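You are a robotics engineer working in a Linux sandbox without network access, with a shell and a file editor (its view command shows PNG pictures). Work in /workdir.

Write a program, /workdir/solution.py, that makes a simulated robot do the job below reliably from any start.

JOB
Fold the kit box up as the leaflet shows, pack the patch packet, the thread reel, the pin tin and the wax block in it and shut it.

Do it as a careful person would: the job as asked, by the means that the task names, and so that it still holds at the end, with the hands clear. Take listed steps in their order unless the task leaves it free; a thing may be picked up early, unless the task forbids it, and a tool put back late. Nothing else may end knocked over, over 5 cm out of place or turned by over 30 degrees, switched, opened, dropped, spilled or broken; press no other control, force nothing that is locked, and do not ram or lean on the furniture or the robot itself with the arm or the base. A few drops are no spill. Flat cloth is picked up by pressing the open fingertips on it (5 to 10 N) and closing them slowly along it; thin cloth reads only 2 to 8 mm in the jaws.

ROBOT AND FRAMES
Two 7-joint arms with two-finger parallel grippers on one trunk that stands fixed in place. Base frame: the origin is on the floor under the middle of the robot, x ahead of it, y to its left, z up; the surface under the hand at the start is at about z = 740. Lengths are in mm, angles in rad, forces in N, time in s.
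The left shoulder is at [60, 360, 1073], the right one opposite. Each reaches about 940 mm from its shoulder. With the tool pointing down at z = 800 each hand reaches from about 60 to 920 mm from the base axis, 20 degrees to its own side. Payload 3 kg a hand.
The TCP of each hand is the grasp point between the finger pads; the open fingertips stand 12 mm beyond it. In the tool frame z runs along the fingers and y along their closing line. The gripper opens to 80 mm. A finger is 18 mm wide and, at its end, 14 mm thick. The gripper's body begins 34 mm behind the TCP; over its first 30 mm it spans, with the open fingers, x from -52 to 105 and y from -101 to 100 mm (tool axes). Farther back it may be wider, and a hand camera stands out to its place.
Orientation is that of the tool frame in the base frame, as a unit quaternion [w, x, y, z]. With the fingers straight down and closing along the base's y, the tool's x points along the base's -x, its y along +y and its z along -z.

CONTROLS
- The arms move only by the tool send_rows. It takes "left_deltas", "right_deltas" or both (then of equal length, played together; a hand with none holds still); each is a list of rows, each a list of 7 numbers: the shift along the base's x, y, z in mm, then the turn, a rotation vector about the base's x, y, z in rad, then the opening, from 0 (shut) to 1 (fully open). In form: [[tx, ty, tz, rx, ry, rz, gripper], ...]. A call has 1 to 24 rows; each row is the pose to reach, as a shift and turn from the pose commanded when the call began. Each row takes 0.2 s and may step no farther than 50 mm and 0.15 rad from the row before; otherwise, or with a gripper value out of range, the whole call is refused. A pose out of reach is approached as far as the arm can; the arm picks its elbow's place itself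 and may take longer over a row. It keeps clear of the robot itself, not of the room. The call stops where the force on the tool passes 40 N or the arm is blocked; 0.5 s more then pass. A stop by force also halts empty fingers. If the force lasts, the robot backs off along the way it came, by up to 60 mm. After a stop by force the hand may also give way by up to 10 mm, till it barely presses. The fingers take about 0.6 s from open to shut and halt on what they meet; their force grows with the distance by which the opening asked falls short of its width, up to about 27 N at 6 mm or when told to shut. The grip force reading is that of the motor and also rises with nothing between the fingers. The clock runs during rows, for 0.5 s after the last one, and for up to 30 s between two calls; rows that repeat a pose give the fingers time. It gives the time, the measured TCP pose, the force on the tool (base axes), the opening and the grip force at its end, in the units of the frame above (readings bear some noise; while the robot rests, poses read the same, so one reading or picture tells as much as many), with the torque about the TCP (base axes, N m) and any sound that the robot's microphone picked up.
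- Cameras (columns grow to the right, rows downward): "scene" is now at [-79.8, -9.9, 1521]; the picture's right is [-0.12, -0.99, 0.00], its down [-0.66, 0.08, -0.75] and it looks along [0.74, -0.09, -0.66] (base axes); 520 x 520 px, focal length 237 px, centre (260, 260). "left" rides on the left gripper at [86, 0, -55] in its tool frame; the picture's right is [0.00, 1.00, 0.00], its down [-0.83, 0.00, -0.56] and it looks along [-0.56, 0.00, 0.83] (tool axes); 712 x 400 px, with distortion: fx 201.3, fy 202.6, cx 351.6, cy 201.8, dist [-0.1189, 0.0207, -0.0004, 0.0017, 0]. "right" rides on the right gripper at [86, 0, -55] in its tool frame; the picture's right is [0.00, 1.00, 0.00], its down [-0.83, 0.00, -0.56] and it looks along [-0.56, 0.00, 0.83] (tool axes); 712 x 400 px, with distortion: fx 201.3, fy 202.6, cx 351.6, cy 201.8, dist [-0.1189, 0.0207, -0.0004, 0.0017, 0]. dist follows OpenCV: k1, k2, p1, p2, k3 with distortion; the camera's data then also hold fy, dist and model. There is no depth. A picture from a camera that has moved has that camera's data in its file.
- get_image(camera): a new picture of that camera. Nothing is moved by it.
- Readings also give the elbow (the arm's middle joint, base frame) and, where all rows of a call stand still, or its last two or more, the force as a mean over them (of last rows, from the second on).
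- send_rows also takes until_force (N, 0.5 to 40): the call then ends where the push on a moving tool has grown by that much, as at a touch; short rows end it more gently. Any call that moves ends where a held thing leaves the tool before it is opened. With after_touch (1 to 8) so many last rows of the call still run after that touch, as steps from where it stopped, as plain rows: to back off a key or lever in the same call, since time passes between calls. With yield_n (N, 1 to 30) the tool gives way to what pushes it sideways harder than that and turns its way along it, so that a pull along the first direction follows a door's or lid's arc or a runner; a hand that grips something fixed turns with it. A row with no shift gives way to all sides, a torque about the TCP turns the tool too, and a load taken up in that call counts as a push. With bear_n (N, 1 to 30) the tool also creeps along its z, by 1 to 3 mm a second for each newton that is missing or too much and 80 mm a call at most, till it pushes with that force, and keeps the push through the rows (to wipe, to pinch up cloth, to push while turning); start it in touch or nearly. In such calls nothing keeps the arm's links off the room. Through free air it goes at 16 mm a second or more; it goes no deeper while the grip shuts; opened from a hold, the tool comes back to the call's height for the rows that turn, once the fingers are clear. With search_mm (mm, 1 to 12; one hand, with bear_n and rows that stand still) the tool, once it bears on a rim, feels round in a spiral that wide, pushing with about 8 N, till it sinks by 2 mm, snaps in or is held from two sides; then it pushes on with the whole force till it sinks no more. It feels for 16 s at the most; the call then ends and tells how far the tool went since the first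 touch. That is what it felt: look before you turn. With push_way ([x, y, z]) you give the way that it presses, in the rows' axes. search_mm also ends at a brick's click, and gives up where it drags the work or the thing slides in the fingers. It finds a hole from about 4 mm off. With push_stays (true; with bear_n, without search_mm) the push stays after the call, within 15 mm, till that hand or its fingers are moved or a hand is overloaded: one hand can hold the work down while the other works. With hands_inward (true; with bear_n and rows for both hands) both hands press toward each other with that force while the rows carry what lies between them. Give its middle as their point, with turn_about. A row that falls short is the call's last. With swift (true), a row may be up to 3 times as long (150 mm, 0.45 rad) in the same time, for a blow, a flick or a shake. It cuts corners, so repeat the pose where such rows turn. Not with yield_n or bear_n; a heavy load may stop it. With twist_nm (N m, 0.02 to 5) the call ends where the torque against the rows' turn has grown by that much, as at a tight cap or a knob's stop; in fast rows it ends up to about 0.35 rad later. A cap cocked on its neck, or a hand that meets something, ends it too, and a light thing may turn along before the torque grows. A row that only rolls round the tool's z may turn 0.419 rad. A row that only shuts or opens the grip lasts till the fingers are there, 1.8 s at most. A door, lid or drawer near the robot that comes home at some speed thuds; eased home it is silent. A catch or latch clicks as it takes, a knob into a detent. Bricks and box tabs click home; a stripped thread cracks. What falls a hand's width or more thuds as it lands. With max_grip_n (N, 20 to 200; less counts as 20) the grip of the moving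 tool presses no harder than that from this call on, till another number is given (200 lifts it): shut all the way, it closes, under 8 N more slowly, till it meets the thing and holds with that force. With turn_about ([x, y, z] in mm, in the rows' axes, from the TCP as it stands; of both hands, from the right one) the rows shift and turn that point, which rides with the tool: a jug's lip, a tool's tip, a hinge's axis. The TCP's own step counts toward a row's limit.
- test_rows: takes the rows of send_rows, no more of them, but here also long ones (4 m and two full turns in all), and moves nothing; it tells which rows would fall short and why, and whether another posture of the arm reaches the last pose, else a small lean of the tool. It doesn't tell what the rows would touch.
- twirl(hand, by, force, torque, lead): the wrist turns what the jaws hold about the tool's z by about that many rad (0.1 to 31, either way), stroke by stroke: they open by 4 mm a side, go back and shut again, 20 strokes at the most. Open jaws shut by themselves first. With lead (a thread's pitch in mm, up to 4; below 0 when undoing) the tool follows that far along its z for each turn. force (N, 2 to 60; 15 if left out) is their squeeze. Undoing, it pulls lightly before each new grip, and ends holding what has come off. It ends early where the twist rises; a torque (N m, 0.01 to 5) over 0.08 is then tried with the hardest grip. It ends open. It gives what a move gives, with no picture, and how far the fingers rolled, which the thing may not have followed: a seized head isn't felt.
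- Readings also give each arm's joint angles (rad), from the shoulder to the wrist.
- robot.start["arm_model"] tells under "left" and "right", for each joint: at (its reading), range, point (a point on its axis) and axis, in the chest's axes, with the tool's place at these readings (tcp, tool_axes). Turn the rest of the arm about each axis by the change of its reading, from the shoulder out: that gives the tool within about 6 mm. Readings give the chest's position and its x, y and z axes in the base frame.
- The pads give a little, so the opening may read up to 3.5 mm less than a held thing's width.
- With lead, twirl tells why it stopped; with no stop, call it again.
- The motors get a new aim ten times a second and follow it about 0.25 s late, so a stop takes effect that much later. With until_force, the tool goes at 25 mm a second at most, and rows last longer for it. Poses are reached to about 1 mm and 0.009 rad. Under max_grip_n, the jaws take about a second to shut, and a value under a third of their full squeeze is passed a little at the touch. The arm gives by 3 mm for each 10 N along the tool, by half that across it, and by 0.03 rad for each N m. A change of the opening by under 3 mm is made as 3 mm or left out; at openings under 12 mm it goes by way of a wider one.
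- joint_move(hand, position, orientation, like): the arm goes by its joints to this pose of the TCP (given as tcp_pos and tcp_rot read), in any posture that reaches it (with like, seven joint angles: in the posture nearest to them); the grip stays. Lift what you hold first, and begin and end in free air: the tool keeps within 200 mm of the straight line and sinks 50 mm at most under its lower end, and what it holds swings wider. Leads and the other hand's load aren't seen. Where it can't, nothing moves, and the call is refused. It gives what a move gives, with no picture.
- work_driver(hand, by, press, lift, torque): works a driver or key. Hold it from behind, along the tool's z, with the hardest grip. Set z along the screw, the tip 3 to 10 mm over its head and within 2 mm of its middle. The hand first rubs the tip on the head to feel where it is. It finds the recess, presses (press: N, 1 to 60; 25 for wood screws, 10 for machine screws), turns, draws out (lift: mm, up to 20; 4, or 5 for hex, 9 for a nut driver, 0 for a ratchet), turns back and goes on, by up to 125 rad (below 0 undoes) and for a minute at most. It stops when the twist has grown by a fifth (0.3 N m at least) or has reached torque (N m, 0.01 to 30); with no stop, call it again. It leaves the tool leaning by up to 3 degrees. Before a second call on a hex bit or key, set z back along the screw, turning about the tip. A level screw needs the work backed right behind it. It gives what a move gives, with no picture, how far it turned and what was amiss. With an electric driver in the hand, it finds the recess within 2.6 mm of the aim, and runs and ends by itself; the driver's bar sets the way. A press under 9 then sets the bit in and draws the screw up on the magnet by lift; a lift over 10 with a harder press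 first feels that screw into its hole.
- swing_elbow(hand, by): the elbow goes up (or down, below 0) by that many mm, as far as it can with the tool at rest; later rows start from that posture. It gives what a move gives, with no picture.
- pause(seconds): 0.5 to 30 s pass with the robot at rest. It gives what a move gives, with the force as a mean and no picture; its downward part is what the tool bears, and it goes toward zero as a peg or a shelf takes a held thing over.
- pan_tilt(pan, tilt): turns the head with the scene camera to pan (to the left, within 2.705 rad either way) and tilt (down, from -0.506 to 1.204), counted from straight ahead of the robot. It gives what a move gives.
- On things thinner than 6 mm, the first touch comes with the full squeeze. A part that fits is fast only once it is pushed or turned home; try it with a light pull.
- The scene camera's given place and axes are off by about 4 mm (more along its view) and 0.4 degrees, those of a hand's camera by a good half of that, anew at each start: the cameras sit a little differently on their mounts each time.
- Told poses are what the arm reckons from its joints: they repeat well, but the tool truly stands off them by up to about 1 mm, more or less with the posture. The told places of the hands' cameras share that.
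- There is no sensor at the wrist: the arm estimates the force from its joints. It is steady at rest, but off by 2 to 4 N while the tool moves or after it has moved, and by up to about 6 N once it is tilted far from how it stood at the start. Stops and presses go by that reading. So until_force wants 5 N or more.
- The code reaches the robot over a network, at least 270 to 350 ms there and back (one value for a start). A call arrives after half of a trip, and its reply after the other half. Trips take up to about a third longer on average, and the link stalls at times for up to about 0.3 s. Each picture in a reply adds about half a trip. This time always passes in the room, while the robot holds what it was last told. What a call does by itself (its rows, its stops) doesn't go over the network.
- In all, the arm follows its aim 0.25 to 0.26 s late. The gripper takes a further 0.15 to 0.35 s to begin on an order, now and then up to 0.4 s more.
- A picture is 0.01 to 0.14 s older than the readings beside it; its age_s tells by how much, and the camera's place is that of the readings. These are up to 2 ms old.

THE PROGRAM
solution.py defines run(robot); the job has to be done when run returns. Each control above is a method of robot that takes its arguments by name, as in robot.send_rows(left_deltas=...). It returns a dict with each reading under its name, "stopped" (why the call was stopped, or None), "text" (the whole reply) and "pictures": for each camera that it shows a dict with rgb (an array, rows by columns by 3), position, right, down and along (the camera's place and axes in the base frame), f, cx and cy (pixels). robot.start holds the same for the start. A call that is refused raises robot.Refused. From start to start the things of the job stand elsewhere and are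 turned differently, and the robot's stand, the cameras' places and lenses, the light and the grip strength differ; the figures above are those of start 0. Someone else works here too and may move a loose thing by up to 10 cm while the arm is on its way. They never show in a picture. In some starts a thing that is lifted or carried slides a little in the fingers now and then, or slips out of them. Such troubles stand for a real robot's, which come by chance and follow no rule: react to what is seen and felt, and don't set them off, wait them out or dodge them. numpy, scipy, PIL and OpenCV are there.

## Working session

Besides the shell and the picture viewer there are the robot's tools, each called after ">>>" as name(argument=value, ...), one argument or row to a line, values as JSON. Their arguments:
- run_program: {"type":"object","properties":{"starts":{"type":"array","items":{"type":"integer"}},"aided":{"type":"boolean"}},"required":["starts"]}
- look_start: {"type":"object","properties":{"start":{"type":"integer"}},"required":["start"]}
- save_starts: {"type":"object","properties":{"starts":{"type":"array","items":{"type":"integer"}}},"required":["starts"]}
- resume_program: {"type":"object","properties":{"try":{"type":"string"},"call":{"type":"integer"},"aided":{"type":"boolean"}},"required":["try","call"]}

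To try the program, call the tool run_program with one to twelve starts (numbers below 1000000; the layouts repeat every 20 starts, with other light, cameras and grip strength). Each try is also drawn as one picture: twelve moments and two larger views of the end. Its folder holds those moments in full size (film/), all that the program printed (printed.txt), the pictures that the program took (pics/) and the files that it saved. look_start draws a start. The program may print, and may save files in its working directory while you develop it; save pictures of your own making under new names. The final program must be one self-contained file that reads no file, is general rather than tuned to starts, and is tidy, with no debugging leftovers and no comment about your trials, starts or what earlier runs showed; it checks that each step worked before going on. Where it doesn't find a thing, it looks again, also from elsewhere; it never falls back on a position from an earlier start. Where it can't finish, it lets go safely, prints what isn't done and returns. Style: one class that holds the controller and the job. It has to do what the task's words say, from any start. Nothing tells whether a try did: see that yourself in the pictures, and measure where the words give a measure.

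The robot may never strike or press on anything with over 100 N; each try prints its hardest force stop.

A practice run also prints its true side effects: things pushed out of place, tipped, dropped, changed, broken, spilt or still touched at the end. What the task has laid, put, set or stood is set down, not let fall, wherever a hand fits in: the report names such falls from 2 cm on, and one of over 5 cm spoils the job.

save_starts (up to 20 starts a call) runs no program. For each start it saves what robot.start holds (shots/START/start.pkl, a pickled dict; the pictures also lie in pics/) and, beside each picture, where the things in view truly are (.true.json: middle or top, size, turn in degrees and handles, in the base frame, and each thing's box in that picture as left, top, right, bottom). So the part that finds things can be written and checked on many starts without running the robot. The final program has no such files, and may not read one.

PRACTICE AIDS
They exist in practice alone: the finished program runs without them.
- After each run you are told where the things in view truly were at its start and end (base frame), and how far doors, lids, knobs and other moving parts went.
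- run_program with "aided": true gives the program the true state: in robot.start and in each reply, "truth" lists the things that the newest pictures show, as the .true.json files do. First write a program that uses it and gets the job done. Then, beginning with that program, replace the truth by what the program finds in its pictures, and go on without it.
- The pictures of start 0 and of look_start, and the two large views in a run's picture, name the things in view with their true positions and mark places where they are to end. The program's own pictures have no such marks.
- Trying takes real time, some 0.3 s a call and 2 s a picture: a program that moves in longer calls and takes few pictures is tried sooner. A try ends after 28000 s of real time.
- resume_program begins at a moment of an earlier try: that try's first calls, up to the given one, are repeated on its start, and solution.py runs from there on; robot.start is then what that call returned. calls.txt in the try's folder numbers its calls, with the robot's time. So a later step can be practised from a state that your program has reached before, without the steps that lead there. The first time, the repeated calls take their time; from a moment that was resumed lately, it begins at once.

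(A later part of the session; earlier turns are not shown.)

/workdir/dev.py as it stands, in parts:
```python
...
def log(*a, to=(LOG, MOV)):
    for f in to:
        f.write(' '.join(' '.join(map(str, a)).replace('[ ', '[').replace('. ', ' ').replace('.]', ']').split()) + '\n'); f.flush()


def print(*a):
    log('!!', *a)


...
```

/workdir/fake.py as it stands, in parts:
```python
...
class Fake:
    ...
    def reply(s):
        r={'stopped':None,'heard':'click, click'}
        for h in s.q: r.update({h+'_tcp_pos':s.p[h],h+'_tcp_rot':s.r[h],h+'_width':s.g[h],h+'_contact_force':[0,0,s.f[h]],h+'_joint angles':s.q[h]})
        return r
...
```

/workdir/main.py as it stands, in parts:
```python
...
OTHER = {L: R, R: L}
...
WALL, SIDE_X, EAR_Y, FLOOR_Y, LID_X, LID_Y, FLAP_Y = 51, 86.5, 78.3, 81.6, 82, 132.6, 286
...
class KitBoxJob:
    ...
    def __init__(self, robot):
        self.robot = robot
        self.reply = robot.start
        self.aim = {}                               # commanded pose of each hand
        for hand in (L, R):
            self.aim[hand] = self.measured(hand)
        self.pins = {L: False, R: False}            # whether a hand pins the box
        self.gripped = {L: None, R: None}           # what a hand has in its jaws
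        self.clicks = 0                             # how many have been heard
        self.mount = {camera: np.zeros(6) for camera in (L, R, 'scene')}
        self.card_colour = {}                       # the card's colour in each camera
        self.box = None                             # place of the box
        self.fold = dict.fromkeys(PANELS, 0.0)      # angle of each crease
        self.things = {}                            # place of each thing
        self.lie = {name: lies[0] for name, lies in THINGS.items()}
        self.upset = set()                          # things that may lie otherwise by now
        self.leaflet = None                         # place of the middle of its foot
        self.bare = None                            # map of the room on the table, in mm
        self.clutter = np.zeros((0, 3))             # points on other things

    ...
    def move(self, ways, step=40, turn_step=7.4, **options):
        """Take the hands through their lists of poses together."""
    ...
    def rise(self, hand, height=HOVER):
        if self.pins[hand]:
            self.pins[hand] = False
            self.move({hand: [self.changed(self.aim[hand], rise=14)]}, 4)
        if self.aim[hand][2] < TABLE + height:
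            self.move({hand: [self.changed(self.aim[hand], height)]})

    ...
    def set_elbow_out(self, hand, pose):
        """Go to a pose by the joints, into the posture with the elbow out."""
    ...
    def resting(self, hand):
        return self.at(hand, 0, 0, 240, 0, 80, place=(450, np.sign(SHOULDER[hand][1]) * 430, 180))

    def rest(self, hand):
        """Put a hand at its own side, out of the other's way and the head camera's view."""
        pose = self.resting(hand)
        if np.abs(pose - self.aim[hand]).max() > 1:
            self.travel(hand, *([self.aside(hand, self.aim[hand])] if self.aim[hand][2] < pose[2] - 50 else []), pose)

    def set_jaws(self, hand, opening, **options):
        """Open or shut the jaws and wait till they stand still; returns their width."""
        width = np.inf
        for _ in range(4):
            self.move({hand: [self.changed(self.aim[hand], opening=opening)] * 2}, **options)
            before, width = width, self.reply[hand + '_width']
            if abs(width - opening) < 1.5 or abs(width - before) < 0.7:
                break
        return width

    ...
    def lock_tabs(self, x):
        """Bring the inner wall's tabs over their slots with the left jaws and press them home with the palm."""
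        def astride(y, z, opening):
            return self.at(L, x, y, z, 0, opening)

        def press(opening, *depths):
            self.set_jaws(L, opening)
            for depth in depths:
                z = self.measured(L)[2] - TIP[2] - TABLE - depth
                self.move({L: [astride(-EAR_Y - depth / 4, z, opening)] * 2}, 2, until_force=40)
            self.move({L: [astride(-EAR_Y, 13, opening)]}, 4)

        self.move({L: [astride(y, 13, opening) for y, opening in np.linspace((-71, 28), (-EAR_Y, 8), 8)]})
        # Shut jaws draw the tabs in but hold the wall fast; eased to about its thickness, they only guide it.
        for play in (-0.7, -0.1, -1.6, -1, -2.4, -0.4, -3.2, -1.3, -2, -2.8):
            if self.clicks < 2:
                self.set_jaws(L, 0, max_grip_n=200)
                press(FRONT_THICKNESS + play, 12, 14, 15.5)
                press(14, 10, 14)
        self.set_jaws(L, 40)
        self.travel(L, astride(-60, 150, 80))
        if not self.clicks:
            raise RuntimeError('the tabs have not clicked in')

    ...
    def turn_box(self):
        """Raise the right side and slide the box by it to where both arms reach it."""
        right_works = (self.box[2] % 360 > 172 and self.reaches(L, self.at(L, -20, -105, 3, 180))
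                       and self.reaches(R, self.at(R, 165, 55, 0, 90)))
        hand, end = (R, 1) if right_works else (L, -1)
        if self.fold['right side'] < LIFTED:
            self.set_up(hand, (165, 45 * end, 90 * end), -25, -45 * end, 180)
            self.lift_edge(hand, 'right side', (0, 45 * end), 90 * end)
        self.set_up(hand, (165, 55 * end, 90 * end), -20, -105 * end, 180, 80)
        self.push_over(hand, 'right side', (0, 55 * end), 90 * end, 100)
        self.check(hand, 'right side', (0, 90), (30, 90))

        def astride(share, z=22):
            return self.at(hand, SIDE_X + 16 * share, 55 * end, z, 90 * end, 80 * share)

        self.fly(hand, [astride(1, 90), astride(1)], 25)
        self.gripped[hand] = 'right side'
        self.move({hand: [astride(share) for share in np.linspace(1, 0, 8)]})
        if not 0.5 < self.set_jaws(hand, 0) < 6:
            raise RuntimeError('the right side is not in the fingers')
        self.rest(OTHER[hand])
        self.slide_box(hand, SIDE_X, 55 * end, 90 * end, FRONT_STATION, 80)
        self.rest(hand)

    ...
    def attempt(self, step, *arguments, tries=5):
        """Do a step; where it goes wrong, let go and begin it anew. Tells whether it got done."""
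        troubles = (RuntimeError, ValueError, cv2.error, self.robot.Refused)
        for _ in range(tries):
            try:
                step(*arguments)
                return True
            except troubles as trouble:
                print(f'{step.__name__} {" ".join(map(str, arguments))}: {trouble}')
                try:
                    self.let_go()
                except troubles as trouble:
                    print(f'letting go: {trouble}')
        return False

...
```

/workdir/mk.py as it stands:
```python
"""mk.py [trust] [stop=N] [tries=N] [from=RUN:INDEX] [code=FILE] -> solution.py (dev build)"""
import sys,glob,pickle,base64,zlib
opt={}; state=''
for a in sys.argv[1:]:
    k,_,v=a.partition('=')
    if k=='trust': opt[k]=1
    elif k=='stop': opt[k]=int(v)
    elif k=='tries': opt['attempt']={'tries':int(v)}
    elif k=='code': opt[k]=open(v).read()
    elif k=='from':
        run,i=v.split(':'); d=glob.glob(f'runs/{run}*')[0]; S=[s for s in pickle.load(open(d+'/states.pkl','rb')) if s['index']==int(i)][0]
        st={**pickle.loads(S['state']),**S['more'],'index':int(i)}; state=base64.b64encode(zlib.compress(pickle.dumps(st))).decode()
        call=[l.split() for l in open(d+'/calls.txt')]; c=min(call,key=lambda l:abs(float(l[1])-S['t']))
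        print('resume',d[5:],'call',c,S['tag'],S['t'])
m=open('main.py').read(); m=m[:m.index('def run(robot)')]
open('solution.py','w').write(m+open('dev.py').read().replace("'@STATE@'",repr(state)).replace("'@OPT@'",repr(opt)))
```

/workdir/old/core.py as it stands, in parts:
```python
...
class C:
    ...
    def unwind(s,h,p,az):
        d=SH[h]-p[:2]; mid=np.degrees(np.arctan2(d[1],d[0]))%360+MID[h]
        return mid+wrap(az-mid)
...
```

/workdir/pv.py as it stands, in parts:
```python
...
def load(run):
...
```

>>> run_program(
  starts=[42,24],
  aided=true,
)

```text
start 42: the program ran to its end; ended at 536 s after 307 calls; force stops 0; side effects: none; picture: runs/072_start42/film.png
truly, at the start (base frame, mm): kit box middle [539.0, -228.0, 741.0], turned 69.0 degrees; patch packet middle [884.0, 70.0, 750.0], turned -38.0 degrees; kit box inside top [537.0, -227.0, 743.0], turned 69.0 degrees; thread reel middle [736.0, 159.0, 754.0], turned -106.0 degrees; pin tin middle [732.0, -21.0, 749.0], turned 77.0 degrees; wax block middle [655.0, 180.0, 749.0], turned 19.0 degrees; kit box back wall middle [439.0, -189.0, 741.0], turned to -0.0 degrees (shut 90.0, open 0.0); kit box left side middle [498.0, -332.0, 741.0], turned to 0.0 degrees (shut 90.0, open 0.0); kit box left back ear middle [399.0, -293.0, 741.0], turned to 0.0 degrees (shut 90.0, open 0.0); kit box right side middle [580.0, -123.0, 741.0], turned to -0.0 degrees (shut 90.0, open 0.0); kit box right back ear middle [480.0, -85.0, 741.0], turned to 0.0 degrees (shut 90.0, open 0.0); kit box lid middle [344.0, -151.0, 741.0], turned to -0.0 degrees (shut 90.0, open 0.0); kit box front wall middle [639.0, -267.0, 741.0], turned to -0.0 degrees (shut 90.0, open 0.0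); kit box left lid wing middle [304.0, -245.0, 741.0], turned to 0.0 degrees (shut 90.0, open 0.0); kit box left front ear middle [598.0, -371.0, 741.0], turned to -0.0 degrees (shut 90.0, open 0.0); kit box wall top middle [666.0, -278.0, 741.0], turned to -0.0 degrees (shut 90.0, open 0.0)
truly, at the end (base frame, mm): kit box middle [538.0, -252.0, 742.0], turned 67.0 degrees; patch packet middle [884.0, 70.0, 750.0], turned -38.0 degrees; kit box inside top [536.0, -251.0, 743.0], turned 67.0 degrees; thread reel middle [736.0, 159.0, 754.0], turned -106.0 degrees; pin tin middle [740.0, 19.0, 749.0], turned 77.0 degrees; wax block middle [655.0, 180.0, 749.0], turned 19.0 degrees; kit box back wall middle [439.0, -209.0, 742.0], turned to -0.0 degrees (shut 90.0, open 0.0); kit box right side middle [578.0, -158.0, 762.0], turned to 51.3 degrees (shut 90.0, open 0.0); kit box right front ear middle [677.0, -200.0, 761.0], turned to -0.0 degrees (shut 90.0, open 0.0); kit box left back ear middle [395.0, -312.0, 742.0], turned to 0.6 degrees (shut 90.0, open 0.0); kit box lid middle [346.0, -169.0, 741.0], turned to 0.0 degrees (shut 90.0, open 0.0); kit box front wall middle [636.0, -294.0, 742.0], turned to 0.0 degrees (shut 90.0, open 0.0); kit box right back ear middle [480.0, -116.0, 761.0], turned to 0.0 degrees (shut 90.0, open 0.0); kit box wall top middle [663.0, -306.0, 742.0], turned to 0.0 degrees (shut 90.0, open 0.0); kit box left lid wing middle [302.0, -261.0, 742.0], turned to 0.7 degrees (shut 90.0, open 0.0); kit box left side middle [493.0, -355.0, 742.0], turned to 0.8 degrees (shut 90.0, open 0.0)
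truly, parts that move: kit box back wall turns from 90 (shut) to 0 (open) degrees: -0 at the start, -0 to 0.7 on the way, -0 at the end; kit box left side turns from 90 (shut) to 0 (open) degrees: 0 at the start, 0 to 0.8 on the way, 0.8 at the end; kit box left back ear turns from 90 (shut) to 0 (open) degrees: 0 at the start, 0 to 0.6 on the way, 0.6 at the end; kit box right side turns from 90 (shut) to 0 (open) degrees: -0 at the start, -0 to 94.9 on the way, 51.3 at the end; kit box right back ear turns from 90 (shut) to 0 (open) degrees: 0 at the start, 0 to 0 on the way, 0 at the end; kit box lid turns from 90 (shut) to 0 (open) degrees: -0 at the start, -0 to -0 on the way, 0 at the end; kit box front wall turns from 90 (shut) to 0 (open) degrees: -0 at the start, -0 to 0.1 on the way, 0 at the end; kit box left lid wing turns from 90 (shut) to 0 (open) degrees: 0 at the start, 0 to 0.7 on the way, 0.7 at the end

start 24: the program ran to its end; ended at 148 s after 70 calls; force stops 0; side effects: none; picture: runs/072_start24/film.png
truly, at the start (base frame, mm): kit box middle [578.0, -199.0, 741.0], turned -168.0 degrees; patch packet middle [548.0, 143.0, 750.0], turned 126.0 degrees; kit box inside top [578.0, -200.0, 743.0], turned -168.0 degrees; thread reel middle [423.0, 37.0, 754.0], turned -85.0 degrees; pin tin middle [803.0, 70.0, 749.0], turned 112.0 degrees; wax block middle [667.0, 85.0, 749.0], turned 106.0 degrees; kit box back wall middle [601.0, -304.0, 741.0], turned to -0.0 degrees (shut 90.0, open 0.0); kit box left back ear middle [710.0, -279.0, 741.0], turned to 0.0 degrees (shut 90.0, open 0.0); kit box left side middle [687.0, -175.0, 741.0], turned to 0.0 degrees (shut 90.0, open 0.0); kit box lid middle [623.0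, -403.0, 741.0], turned to 0.0 degrees (shut 90.0, open 0.0); kit box left lid wing middle [723.0, -385.0, 741.0], turned to 0.0 degrees (shut 90.0, open 0.0); kit box right back ear middle [491.0, -327.0, 741.0], turned to 0.0 degrees (shut 90.0, open 0.0); box leaflet middle [884.0, -192.0, 873.0], turned -90.0 degrees; kit box right side middle [468.0, -223.0, 741.0], turned to 0.0 degrees (shut 90.0, open 0.0); kit box right lid wing middle [524.0, -428.0, 741.0], turned to 0.0 degrees (shut 90.0, open 0.0); kit box front wall middle [555.0, -94.0, 741.0], turned to -0.0 degrees (shut 90.0, open 0.0)
truly, at the end (base frame, mm): kit box middle [578.0, -199.0, 741.0], turned -168.0 degrees; patch packet middle [480.0, 240.0, 750.0], turned -178.0 degrees; kit box inside top [578.0, -200.0, 743.0], turned -168.0 degrees; thread reel middle [620.0, 220.0, 754.0], turned -85.0 degrees; pin tin middle [803.0, 70.0, 749.0], turned 112.0 degrees; wax block middle [667.0, 85.0, 749.0], turned 106.0 degrees; kit box wall top middle [549.0, -66.0, 741.0], turned to -0.0 degrees (shut 90.0, open 0.0); kit box front wall middle [555.0, -94.0, 741.0], turned to -0.0 degrees (shut 90.0, open 0.0); kit box inner wall middle [542.0, -38.0, 741.0], turned to -0.0 degrees (shut 90.0, open 0.0); kit box right side middle [468.0, -223.0, 741.0], turned to 0.0 degrees (shut 90.0, open 0.0); kit box right back ear middle [491.0, -327.0, 741.0], turned to 0.0 degrees (shut 90.0, open 0.0); kit box left front ear middle [664.0, -70.0, 741.0], turned to -0.0 degrees (shut 90.0, open 0.0); kit box right front ear middle [445.0, -118.0, 741.0], turned to -0.0 degrees (shut 90.0, open 0.0); kit box left side middle [687.0, -175.0, 741.0], turned to 0.0 degrees (shut 90.0, open 0.0); kit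 box back wall middle [601.0, -304.0, 741.0], turned to -0.0 degrees (shut 90.0, open 0.0); kit box right lid wing middle [524.0, -428.0, 741.0], turned to 0.0 degrees (shut 90.0, open 0.0)
truly, parts that move: kit box back wall turns from 90 (shut) to 0 (open) degrees: -0 at the start, -0 to -0 on the way, -0 at the end; kit box left back ear turns from 90 (shut) to 0 (open) degrees: 0 at the start, 0 to 0 on the way, 0 at the end; kit box left side turns from 90 (shut) to 0 (open) degrees: 0 at the start, 0 to 0 on the way, 0 at the end; kit box lid turns from 90 (shut) to 0 (open) degrees: 0 at the start, 0 to 0 on the way, 0 at the end; kit box left lid wing turns from 90 (shut) to 0 (open) degrees: 0 at the start, 0 to 0 on the way, 0 at the end; kit box right back ear turns from 90 (shut) to 0 (open) degrees: 0 at the start, 0 to 0 on the way, 0 at the end; kit box right side turns from 90 (shut) to 0 (open) degrees: 0 at the start, 0 to 0 on the way, 0 at the end; kit box right lid wing turns from 90 (shut) to 0 (open) degrees: 0 at the start, 0 to 0 on the way, 0 at the end
```

```bash
cd /workdir && for d in runs/072*; do echo $d; grep "^X" $d/log.txt | sort -s -k2,2 | cut -c3- | paste -sd';' ; tail -3 $d/log.txt; done
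```

```text
runs/072_start24

  File "solution.py", line 327, in fly
    raise RuntimeError(f'the {hand} hand falls short of its aim')
RuntimeError: the left hand falls short of its aim
runs/072_start42
A -2 w2.9 g21 0.0;A 2 w2.9 g21 1.0;A -3.5 w2.9 g21 0.0;A 3.5 w2.9 g21 1.0;A -1 w2.9 g22 0.0;A -2.5 w2.9 g21 0.0;B -2 w2.9 g21 -1.0;B 2 w2.9 g21 1.0;B -3.5 w2.9 g21 -2.0;B 3.5 w2.9 g21 0.0;B -1 w2.9 g21 0.0;B -2.5 w2.9 g21 -1.0;C -2 w2.9 g21 0.0;C 2 w2.9 g22 1.0;C -3.5 w2.9 g21 0.0;C 3.5 w2.9 g22 0.0;C -1 w2.9 g21 0.0;C -2.5 w2.9 g21 0.0;D -2 w2.9 g20 -2.0;D 2 w2.9 g10 1.0;D -3.5 w2.9 g10 -5.0;D 3.5 w8.5 g2 -7.0;D -1 w9.0 g3 -12.0;D -2.5 w2.9 g10 -5.0
X B -2.5 w2.9 g21 -1.0
X C -2.5 w2.9 g21 0.0
X D -2.5 w2.9 g10 -5.0
```

```bash
cd /workdir && python3 - <<'E'
s=open('main.py').read()
old='''        self.move({hand: [astride(share) for share in np.linspace(1, 0, 8)]})
'''
new='''        self.move({hand: [astride(share) for share in (*np.linspace(1, 0.18, 14), 0)]})
'''
assert old in s
s=s.replace(old,new)
old='''np.linspace((-71, 28), (-EAR_Y, 8), 8)]})'''
new='''np.linspace((-71, 28), (-EAR_Y, 13), 5)]})'''
assert old in s
s=s.replace(old,new)
open('main.py','w').write(s)
E
tail -22 runs/072_start24/moves.txt | cut -c1-200; tail -12 runs/072_start24/log.txt | cut -c1-160
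```

```text
118.1 survey:806<clear_table:1003 l[ 28.4 -384.3 289.7] e[-0.5 -0.8 -0.3] F[-0 2 0] w0.0 g25 | [578 -199 -168]
120.8 survey:806<clear_table:1003 l[-137.3 -348.7 290 ] e[0.1 -0.6 0 ] F[1 1 -1] w0.0 g25 | [578 -199 -168]
p17 patch packet lie0 1.41 [0.4 -1.3 -0.5]
p17 patch packet [480.4 238.7 1.5] [0.4 -1.3 -0.5]
p17 thread reel lie0 1.48 [0.3 -0.3 -2.7]
p17 thread reel [620.3 219.7 12.3] [0.3 -0.3 -2.7]
p17 pin tin lie0 1.81 [-4 -1.1 -0.2]
p17 pin tin [799 68.9 111.8] [-4 -1.1 -0.2]
p17 wax block lie0 1.84 [-2.4 -1.5 7.4]
p17 wax block [664.6 83.5 53.4] [-2.4 -1.5 7.4]
[578 -199 -168]
124.4 set_up:414<<module>:6 l[-57.6 -548.8 150.2] e[-0.2 0.2 0.2] F[-1 1 0] w0.0 g25 | [578 -199 -168]
128.1 set_up:416<<module>:6 r[165.7 44.9 129.5] e[0.2 -0.7 -0.5] F[0 1 -1] w0.0 g25 | [578 -199 -168]
130.7 stand_by:368<stand_by:1566 r[169.1 228.1 150 ] e[-0.1 -0.7 0 ] F[0 -2 -1] w0.0 g24 | [578 -199 -168]
stand_by right 6.5s elbow 62 [-1.9 1.1 1.6 2.6 -1.2 1.2 -1.2] [0.6 0.2 0.4 0.2 0.1 -0.1]
137.2 set_up:419<<module>:6 r[165.5 46.6 129.5] e[0.1 1 -0.5] F[-0 -1 0] w0.0 g24 | [578 -199 -168]
p18 box [-1 0.3 0.5] 0.97
143.5 stand_by:368<stand_by:1566 l[ 8.7 -237.1 150.3] e[-0.3 -0.4 0.3] F[1 1 -0] w0.0 g25 | [578 -199 -168]
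stand_by left 6.3s elbow 54 [2.5 -1 -1.8 2.1 -1.1 1.1 -1.6] [0.2 0.5 0.3 0 -0.1 -0 ]
145.6 pin:397<pin:1570 l[-11.7 -123.3 122.7] e[11.9 -77.5 17.7] F[-1 2 -1] w0.0 g25 | [578 -199 -168]
146.7 pin:397<pin:1570 l[-11.7 -123.2 122.8] e[11.9 -77.4 17.8] F[-1 2 -1] w0.0 g26 | [578 -199 -168]
147.7 pin:397<pin:1570 l[-11.7 -123.2 122.8] e[11.9 -77.4 17.8] F[-1 2 -1] w0.0 g25 | [578 -199 -168]
off pin:397<pin:1570 left [-27.7 73.4 17.7 0.3 0.2 -0.1]
off pin:397<pin:1570 left [-27.7 73.3 17.8 0.3 0.2 -0.1]
off pin:397<pin:1570 left [-27.7 73.3 17.8 0.3 0.2 -0.1]
  File "solution.py", line 1570, in pin
    super().pin(hand, *a, **k)
    ~~~~~~~~~~~^^^^^^^^^^^^^^^
  File "solution.py", line 397, in pin
    self.fly(hand, [over(max(55, HOVER - z))])
    ~~~~~~~~^^^^^^^^^^^^^^^^^^^^^^^^^^^^^^^^^^
  File "solution.py", line 327, in fly
    raise RuntimeError(f'the {hand} hand falls short of its aim')
RuntimeError: the left hand falls short of its aim
```

```bash
cd /workdir && python3 - <<'E'
import pickle,glob,numpy as np
np.set_printoptions(precision=2,suppress=True,linewidth=200)
S=pickle.load(open('runs/072_start24/sends.pkl','rb'))
for s in S[-5:-1]: print(s['t'],s['where'],np.array(s['q']['left']),np.array(s['q']['right']),s['m']['left'][:4])
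st=pickle.load(open(glob.glob('shots/*/start.pkl')[0],'rb'))
am=st['arm_model']['left']
print([j['range'] for j in (am['joints'] if 'joints' in am else am)])
for d in sorted(glob.glob('runs/06[3-9]*/sends.pkl')+glob.glob('runs/071*/sends.pkl')):
    S=pickle.load(open(d,'rb'))
    s=[s for s in S if s['tag'].startswith('turn_box') and s['where'].startswith('pin')]
    if s and s[0]['hands']==['left']: s=s[0]; print(d[5:-10],np.array(s['q']['left']),np.array(s['q']['right']),s['m']['left'][:4].round())
E
```

```text
137.2 set_up:419<<module>:6 [ 1.67 -0.41 -1.7   2.49 -0.64  0.7   0.48] [-1.57  1.01  1.62  2.69 -1.26  1.09 -0.72] [520.1  350.3  901.8  179.89]
143.5 stand_by:368<stand_by:1566 [ 2.54 -0.97 -1.78  2.08 -1.1   1.13 -1.62] [-1.57  1.01  1.62  2.69 -1.26  1.09 -0.72] [520.2   31.1  902.3   12.52]
145.6 pin:397<pin:1570 [ 2.86 -1.51 -1.59  1.64 -1.51  1.54 -1.56] [-1.57  1.01  1.62  2.69 -1.26  1.09 -0.72] [563.9  -76.   874.7   12.74]
146.7 pin:397<pin:1570 [ 2.86 -1.51 -1.59  1.65 -1.51  1.54 -1.56] [-1.57  1.01  1.62  2.69 -1.26  1.09 -0.72] [563.9  -76.1  874.8   12.74]Traceback (most recent call last):
  File "<stdin>", line 7, in <module>
TypeError: string indices must be integers, not 'str'
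```

```bash
cd /workdir && python3 - <<'E'
import pickle,glob,numpy as np
np.set_printoptions(precision=2,suppress=True,linewidth=200)
st=pickle.load(open(glob.glob('shots/*/start.pkl')[0],'rb'))
am=st['arm_model']['left']
print(str(am)[:900])
for d in sorted(glob.glob('runs/06[3-9]*/sends.pkl')+glob.glob('runs/071*/sends.pkl')):
    S=pickle.load(open(d,'rb'))
    k=[i for i,s in enumerate(S) if s['tag'].startswith('turn_box') and s['where'].startswith('pin')]
    if k and S[k[0]]['hands']==['left']: print(d[5:-10],np.array(S[k[0]-1]['q']['left'])[:4],np.array(S[k[0]]['q']['left']),np.array(S[k[3]]['q']['left'])[:4],S[k[0]]['m']['left'][:4].round())
E
ls *.py
```

```text
{'at': [0.19286, -0.15254, 0.08901, 2.34921, 0.0171, 0.9444, 0.27053], 'range': [[-2.86234, 2.86234], [-1.72788, 1.72788], [-2.86234, 2.86234], [0.10472, 3.03687], [-2.86234, 2.86234], [-0.57596, 3.12414], [-3.64774, 2.07694]], 'point': [[60.0, 360.0, 0.0], [60.0, 360.0, 0.0], [12.9, 369.2, 312.3], [91.2, 346.4, 324.8], [437.1, 248.9, 166.6], [437.1, 248.9, 166.6], [521.9, 225.3, 59.6]], 'axis': [[0.0, 0.0, -1.0], [0.1917, 0.9815, 0.0], [0.1492, -0.0291, -0.9884], [0.2771, 0.9607, 0.0135], [-0.7806, 0.217, 0.5861], [0.2675, 0.9635, -0.0003], [0.0, 0.0003, 1.0]], 'slides': [False, False, False, False, False, False, False], 'tcp': [521.9, 225.3, -40.4], 'tool_axes': [[-1.0, 0.0003, 0.0], [0.0003, 1.0, -0.0003], [0.0, -0.0003, -1.0]]}
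063_start11 [-0.37  0.35  0.9   2.25] [-0.08  1.13  1.1   1.51 -1.06  1.18 -1.52] [-0.01  1.28  0.98  1.45] [592. -94. 857.  23.]
063_start15 [-0.88  0.27  1.18  2.43] [-0.46  0.99  1.19  1.95 -1.1   1.06 -1.48] [-0.35  1.13  1.    1.89] [557.  23. 857.  24.]
063_start16 [-0.05  0.3   0.63  2.23] [-0.08  1.06  1.11  1.7  -1.06  1.11 -1.16] [0.01 1.2  0.98 1.64] [ 515. -119.  856.   34.]
064_start24 [-1.87 -0.37  2.48  2.15] [ 0.1   1.18  1.06  1.31 -1.03  1.22 -1.72] [0.16 1.33 0.96 1.24] [ 593. -149.  857.   13.]
064_start25 [-0.69  0.46  1.16  2.29] [-0.08  1.18  1.07  1.35 -1.04  1.22 -1.96] [-0.02  1.32  0.97  1.29] [653. -60. 856.   6.]
064_start26 [-0.56  0.83  1.27  2.09] [ 0.11  1.15  1.02  1.33 -0.99  1.2  -1.93] [0.17 1.3  0.92 1.27] [ 585. -149.  856.    0.]
064_start29 [-0.86  0.44  1.24  2.36] [-0.23  1.13  1.11  1.54 -1.07  1.18 -1.96] [-0.16  1.27  0.99  1.47] [644. -16. 858.   5.]
064_start36 [0.21 0.26 0.38 2.24] [-0.08  1.07  1.13  1.69 -1.07  1.13 -1.16] [0.01 1.21 0.98 1.63] [ 515. -120.  856.   34.]
067_start11 [-0.37  0.35  0.9   2.26] [-0.07  1.12  1.09  1.51 -1.05  1.17 -1.52] [-0.01  1.28  0.99  1.44] [592. -95. 857.  23.]
067_start15 [-0.88  0.27  1.18  2.43] [-0.46  0.99  1.19  1.94 -1.1   1.06 -1.48] [-0.35  1.13  1.    1.88] [557.  23. 857.  24.]
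067_start24 [-1.87 -0.37  2.48  2.15] [ 0.1   1.19  1.07  1.3  -1.04  1.24 -1.72] [0.15 1.34 0.97 1.23] [ 592. -149.  857.   13.]
067_start6 [-0.44  0.62  1.11  2.11] [ 0.1   1.14  1.02  1.34 -0.99  1.19 -1.93] [0.16 1.3  0.92 1.28] [ 584. -148.  857.    0.]
067_start9 [-0.56  0.24  0.95  2.38] [-0.22  1.11  1.1   1.54 -1.05  1.17 -1.96] [-0.15  1.26  0.98  1.48] [641. -19. 857.   5.]
071_start24 [-1.85 -0.37  2.46  2.15] [ 0.1   1.19  1.06  1.3  -1.03  1.23 -1.72] [0.16 1.34 0.96 1.24] [ 592. -149.  857.   12.]
blk.py
blk2.py
blk3.py
bundle.py
c1.py
c2.py
cal.py
col.py
cr2.py
crop.py
dev.py
ds.py
eg.py
ends.py
fake.py
fl.py
ih.py
kin.py
lf.py
lk.py
m.py
main.py
mk.py
mp.py
mv.py
ov.py
pv.py
q.py
rect.py
rl.py
solution.py
st.py
sw.py
sw2.py
t1.py
t2.py
t3.py
t4.py
ta.py
tabs.py
tc.py
th.py
tl.py
ts.py
tv.py
```

```bash
cd /workdir && cat kin.py | head -30; python3 - <<'E'
import pickle,glob,numpy as np,collections
np.set_printoptions(precision=2,suppress=True,linewidth=200)
n=0;lim=collections.Counter()
rg=np.array([[-2.86234, 2.86234], [-1.72788, 1.72788], [-2.86234, 2.86234], [0.10472, 3.03687], [-2.86234, 2.86234], [-0.57596, 3.12414]])
for d in sorted(glob.glob('runs/06[0-9]*/sends.pkl')+glob.glob('runs/07*/sends.pkl')):
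    S=pickle.load(open(d,'rb')); n+=1; o=collections.OrderedDict(); hit=set()
    for s in S:
        for h in ('left','right'):
            q=s['q'][h]
            if q[1]<0 and q[2]<-0.8:
                k=h[0]+':'+s['tag'].strip()[:10]; o[k]=max(o.get(k,-9),q[0])
            for j in range(6):
                if min(q[j]-rg[j,0],rg[j,1]-q[j])<0.1: hit.add((h[0],j+1,s['tag'].split()[0] if s['tag'] else '',s['where'].split(':')[0]))
    lim.update(hit)
    if o: print(d[5:-10],' '.join(f'{k} {v:.1f}' for k,v in o.items()))
print(n,lim)
E
```

```text
import numpy as np, pickle, cv2
from scipy.spatial.transform import Rotation as Rot
AM=pickle.load(open('/workdir/shots/0/start.pkl','rb'))['arm_model']
def rvm(v):
    t=np.linalg.norm(v)
    if t<1e-12: return np.eye(3)
    k=v/t; K=np.array([[0,-k[2],k[1]],[k[2],0,-k[0]],[-k[1],k[0],0]])
    return np.eye(3)+np.sin(t)*K+(1-np.cos(t))*K@K
def fk(h,q):
    m=AM[h]; R=np.eye(3); t=np.array([0,0,1073.1]); P=[];Ax=[]
    for i in range(7):
        p=np.array(m['point'][i]); a=np.array(m['axis'][i]); a=a/np.linalg.norm(a)
        P.append(R@p+t); Ax.append(R@a)
        Q=rvm(a*(q[i]-m['at'][i])); t=t+R@(p-Q@p); R=R@Q
    return R@np.array(m['tcp'])+t, R@np.array(m['tool_axes']).T, np.array(P), np.array(Ax)
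def ik(h,q,p,R):
    q=np.array(q,float); rg=np.array(AM[h]['range'])
    for it in range(40):
        p0,R0,P,Ax=fk(h,q); e=np.r_[(p-p0)/300,Rot.from_matrix(R@R0.T).as_rotvec()]
        if np.abs(e).max()<1e-3: break
        J=np.vstack([np.cross(Ax,p0-P).T/300,Ax.T])
        m=np.minimum(q-rg[:,0],rg[:,1]-q); W=np.diag(np.clip(m/0.3,0.05,1))
        dq=W@J.T@np.linalg.solve(J@W@J.T+1e-3*np.eye(6),e)
        q=np.clip(q+dq*min(1,0.2/np.abs(dq).max()),rg[:,0],rg[:,1])
    return q,np.abs(e).max()*300,np.minimum(q-rg[:,0],rg[:,1]-q).min()
def line(a,b,r,d=14):
    n=int(np.linalg.norm(b-a)/d)+2
    return np.c_[np.linspace(a,b,n),np.full(n,r)]
def A(*a): return np.array(a,float)
def _hand():
072_start24 l:clear_tabl 2.9
45 Counter({('l', 2, 'pack', 'pick'): 2, ('l', 1, 'clear_table', 'pick'): 1, ('l', 1, 'clear_table', 'pin'): 1})
```

```bash
cd /workdir && python3 - <<'E'
import pickle,glob,numpy as np
np.set_printoptions(precision=2,suppress=True,linewidth=200)
S=pickle.load(open('runs/072_start24/sends.pkl','rb')); last=None
for s in S:
    q=np.array(s['q']['left'])
    if last is None or np.abs(q-last)[:3].max()>0.35: print(s['t'],s['where'][:22],q[:4],s['m']['left'][:4].round()); last=q
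E
grep -v "^p\|File\|~~\|^  " runs/072_start24/log.txt | cut -c1-120 | head; awk '$2>117 && $2<144' runs/072_start24/calls.txt | paste -sd';'
```

```text
2.3 rest:379<find_box:692 [-0.05 -0.35 -0.13  2.67] [450. 430. 992. 180.]
30.6 calibrate:709<<module> [0.54 0.55 0.32 1.77] [ 509. -123.  902.  178.]
39.6 calibrate:709<<module> [0.1  0.74 0.85 1.74] [ 509. -124.  902.   -2.]
46.0 survey:806<clear_table [-0.26 -0.29  0.69  2.41] [ 472.  158. 1036.  173.]
49.5 survey:806<clear_table [-0.3   0.27  0.67  1.86] [ 641.  170. 1042.  180.]
65.5 pick:894<put_aside:994 [0.06 0.43 0.33 2.58] [460. 114. 789. 121.]
79.5 carry:946<put_aside:99 [ 0.61  0.4  -0.26  2.76] [454. 240. 770. 181.]
87.4 pick:884<put_aside:994 [ 2.38  0.11 -2.03  2.84] [454. 240. 881. 181.]
91.7 pick:886<put_aside:994 [ 2.71 -0.56 -2.06  2.39] [422.  38. 844.  92.]
96.9 pick:900<put_aside:994 [ 2.69 -1.   -2.1   2.27] [423.  37. 754. 101.]
113.5 release:928<put_aside: [ 2.33 -1.   -2.04  2.02] [620. 220. 809. 102.]
118.1 survey:806<clear_table [ 1.61 -0.57 -1.09  2.4 ] [ 470.  171. 1042.  180.]
120.8 survey:806<clear_table [ 2.38 -0.53 -1.89  1.84] [ 640.  171. 1042.  180.]
124.4 set_up:414<<module>:6 [ 1.67 -0.41 -1.7   2.49] [520. 350. 902. 180.]
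143.5 stand_by:368<stand_by: [ 2.54 -0.97 -1.78  2.08] [520.  31. 902.  13.]
145.6 pin:397<pin:1570 [ 2.86 -1.51 -1.59  1.64] [564. -76. 875.  13.]
#0 t=0 find_box
[578 -199 -168]
#1 t=5 calibrate right
mount [-3.4 -1.1 2.8 0 0 -0.1] [-0.1 0.2 0.3] 0.96
#2 t=18 calibrate left
mount [-3.8 -0.2 4.8 -0.2 -0.1 -0.1] [-0.5 -0.4 0.1] 0.92
#3 t=40 clear_table
81.6 lower:919<put_aside:997 stopped in row 4 (left hand): the force on the tool changed
[578 -199 -168]
off pin:397<pin:1570 left [-27.7 73.4 17.7 0.3 0.2 -0.1]
57 118.1 s send_rows;58 118.5 s get_image;59 120.8 s send_rows;60 121.2 s get_image;61 124.4 s send_rows;62 128.1 s send_rows;63 130.7 s send_rows;64 134.6 s joint_move;65 137.2 s send_rows;66 137.7 s get_image;67 143.5 s send_rows
```

```bash
cd /workdir && python3 - <<'E'
s=open('main.py').read()
old='''        for hand in (L, R):
            if self.reply[hand + '_joint angles'][5] < 0:       # the wrist has flipped over
                self.rest(OTHER[hand])
                self.set_elbow_out(hand, self.resting(hand))
'''
assert old in s
s=s.replace(old,'')
old='''    def set_jaws(self, hand, opening, **options):
'''
new='''    def unwind(self):
        """Bring back a shoulder or wrist that has flipped over, since it has little travel left there."""
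        for hand in (L, R):
            angles = self.reply[hand + '_joint angles']
            if angles[2] < -0.8 or angles[5] < 0:
                self.rise(hand, 130)
                self.rest(OTHER[hand])
                self.set_elbow_out(hand, self.resting(hand))

'''+old
s=s.replace(old,new)
old='''            try:
                step(*arguments)
'''
new='''            try:
                self.unwind()
                step(*arguments)
'''
assert old in s
s=s.replace(old,new)
open('main.py','w').write(s)
E
cat > c2.py <<'E'
for k in range(2):
    log('X', np.array(self.reply['left_joint angles']))
    self.unwind()
    log('X', self.reply['t'], np.array(self.reply['left_joint angles']), self.reply['text'][:150])
E
python3 mk.py code=c2.py
```

```text
(no output)
```

>>> resume_program(
  try="072_start24",
  call=59,
  aided=true,
)

```text
start 24: the program ran to its end; ended at 129 s after 1 calls; force stops 0; side effects: none; picture: runs/073_start24/film.png
truly, at the start (base frame, mm): kit box middle [578.0, -199.0, 741.0], turned -168.0 degrees; patch packet middle [548.0, 143.0, 750.0], turned 126.0 degrees; kit box inside top [578.0, -200.0, 743.0], turned -168.0 degrees; thread reel middle [423.0, 37.0, 754.0], turned -85.0 degrees; pin tin middle [803.0, 70.0, 749.0], turned 112.0 degrees; wax block middle [667.0, 85.0, 749.0], turned 106.0 degrees; kit box back wall middle [601.0, -304.0, 741.0], turned to -0.0 degrees (shut 90.0, open 0.0); kit box left back ear middle [710.0, -279.0, 741.0], turned to 0.0 degrees (shut 90.0, open 0.0); kit box left side middle [687.0, -175.0, 741.0], turned to 0.0 degrees (shut 90.0, open 0.0); kit box lid middle [623.0, -403.0, 741.0], turned to 0.0 degrees (shut 90.0, open 0.0); kit box left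 lid wing middle [723.0, -385.0, 741.0], turned to 0.0 degrees (shut 90.0, open 0.0); kit box right back ear middle [491.0, -327.0, 741.0], turned to 0.0 degrees (shut 90.0, open 0.0); box leaflet middle [884.0, -192.0, 873.0], turned -90.0 degrees; kit box right side middle [468.0, -223.0, 741.0], turned to 0.0 degrees (shut 90.0, open 0.0); kit box right lid wing middle [524.0, -428.0, 741.0], turned to 0.0 degrees (shut 90.0, open 0.0); kit box front wall middle [555.0, -94.0, 741.0], turned to -0.0 degrees (shut 90.0, open 0.0)
truly, at the end (base frame, mm): kit box middle [578.0, -199.0, 741.0], turned -168.0 degrees; patch packet middle [480.0, 240.0, 750.0], turned -178.0 degrees; kit box inside top [578.0, -200.0, 743.0], turned -168.0 degrees; thread reel middle [620.0, 220.0, 754.0], turned -85.0 degrees; pin tin middle [803.0, 70.0, 749.0], turned 112.0 degrees; wax block middle [667.0, 85.0, 749.0], turned 106.0 degrees; folded teal t-shirt middle [444.0, 486.0, 791.0], turned -90.0 degrees; folded teal t-shirt middle [446.0, 492.0, 771.0], turned -89.0 degrees; folded teal t-shirt middle [434.0, 486.0, 750.0], turned -91.0 degrees; kit box right lid wing middle [524.0, -428.0, 741.0], turned to 0.0 degrees (shut 90.0, open 0.0); kit box right back ear middle [491.0, -327.0, 741.0], turned to 0.0 degrees (shut 90.0, open 0.0); kit box lid middle [623.0, -403.0, 741.0], turned to 0.0 degrees (shut 90.0, open 0.0); kit box back wall middle [601.0, -304.0, 741.0], turned to -0.0 degrees (shut 90.0, open 0.0); kit box lid flap middle [644.0, -498.0, 741.0], turned to 0.0 degrees (shut 90.0, open 0.0); kit box right side middle [468.0, -223.0, 741.0], turned to 0.0 degrees (shut 90.0, open 0.0); cone dish middle [528.0, -658.0, 745.0], turned -90.0 degrees
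truly, parts that move: kit box back wall turns from 90 (shut) to 0 (open) degrees: -0 at the start, -0 to -0 on the way, -0 at the end; kit box left back ear turns from 90 (shut) to 0 (open) degrees: 0 at the start, 0 to 0 on the way, 0 at the end; kit box left side turns from 90 (shut) to 0 (open) degrees: 0 at the start, 0 to 0 on the way, 0 at the end; kit box lid turns from 90 (shut) to 0 (open) degrees: 0 at the start, 0 to 0 on the way, 0 at the end; kit box left lid wing turns from 90 (shut) to 0 (open) degrees: 0 at the start, 0 to 0 on the way, 0 at the end; kit box right back ear turns from 90 (shut) to 0 (open) degrees: 0 at the start, 0 to 0 on the way, 0 at the end; kit box right side turns from 90 (shut) to 0 (open) degrees: 0 at the start, 0 to 0 on the way, 0 at the end; kit box right lid wing turns from 90 (shut) to 0 (open) degrees: 0 at the start, 0 to 0 on the way, 0 at the end
```

```bash
cd /workdir && cut -c1-250 runs/073*/log.txt
```

```text
X [2.4 -0.5 -1.9 1.8 -0.5 1.2 0.7]
X 129.1 [-2.1 1 1.9 2.6 -1 1.3 0.5] t: 129.1 left_tcp_pos: [449.6, 430.2, 991.9] left_tcp_rot: [-0.001, -0.002, 1.0, -0.002] left_contact_force: [0.3, -2.1, -0.4] left_torque: [0.29, -0.
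X [-2.1 1 1.9 2.6 -1 1.3 0.5]
X 129.1 [-2.1 1 1.9 2.6 -1 1.3 0.5] t: 129.1 left_tcp_pos: [449.6, 430.2, 991.9] left_tcp_rot: [-0.001, -0.002, 1.0, -0.002] left_contact_force: [0.3, -2.1, -0.4] left_torque: [0.29, -0.
```

```bash
cd /workdir && python3 - <<'E'
s=open('main.py').read()
old='''                self.rise(hand, 130)
                self.rest(OTHER[hand])
                self.set_elbow_out'''
new='''                self.rise(hand, 240)
                self.rest(OTHER[hand])
                self.set_elbow_out'''
assert old in s
s=s.replace(old,new)
open('main.py','w').write(s)
E
cp main.py old/main_v12.py; python3 mk.py; rm -rf runs/069*/pics runs/07[0-3]*/pics
```

```text
(no output)
```

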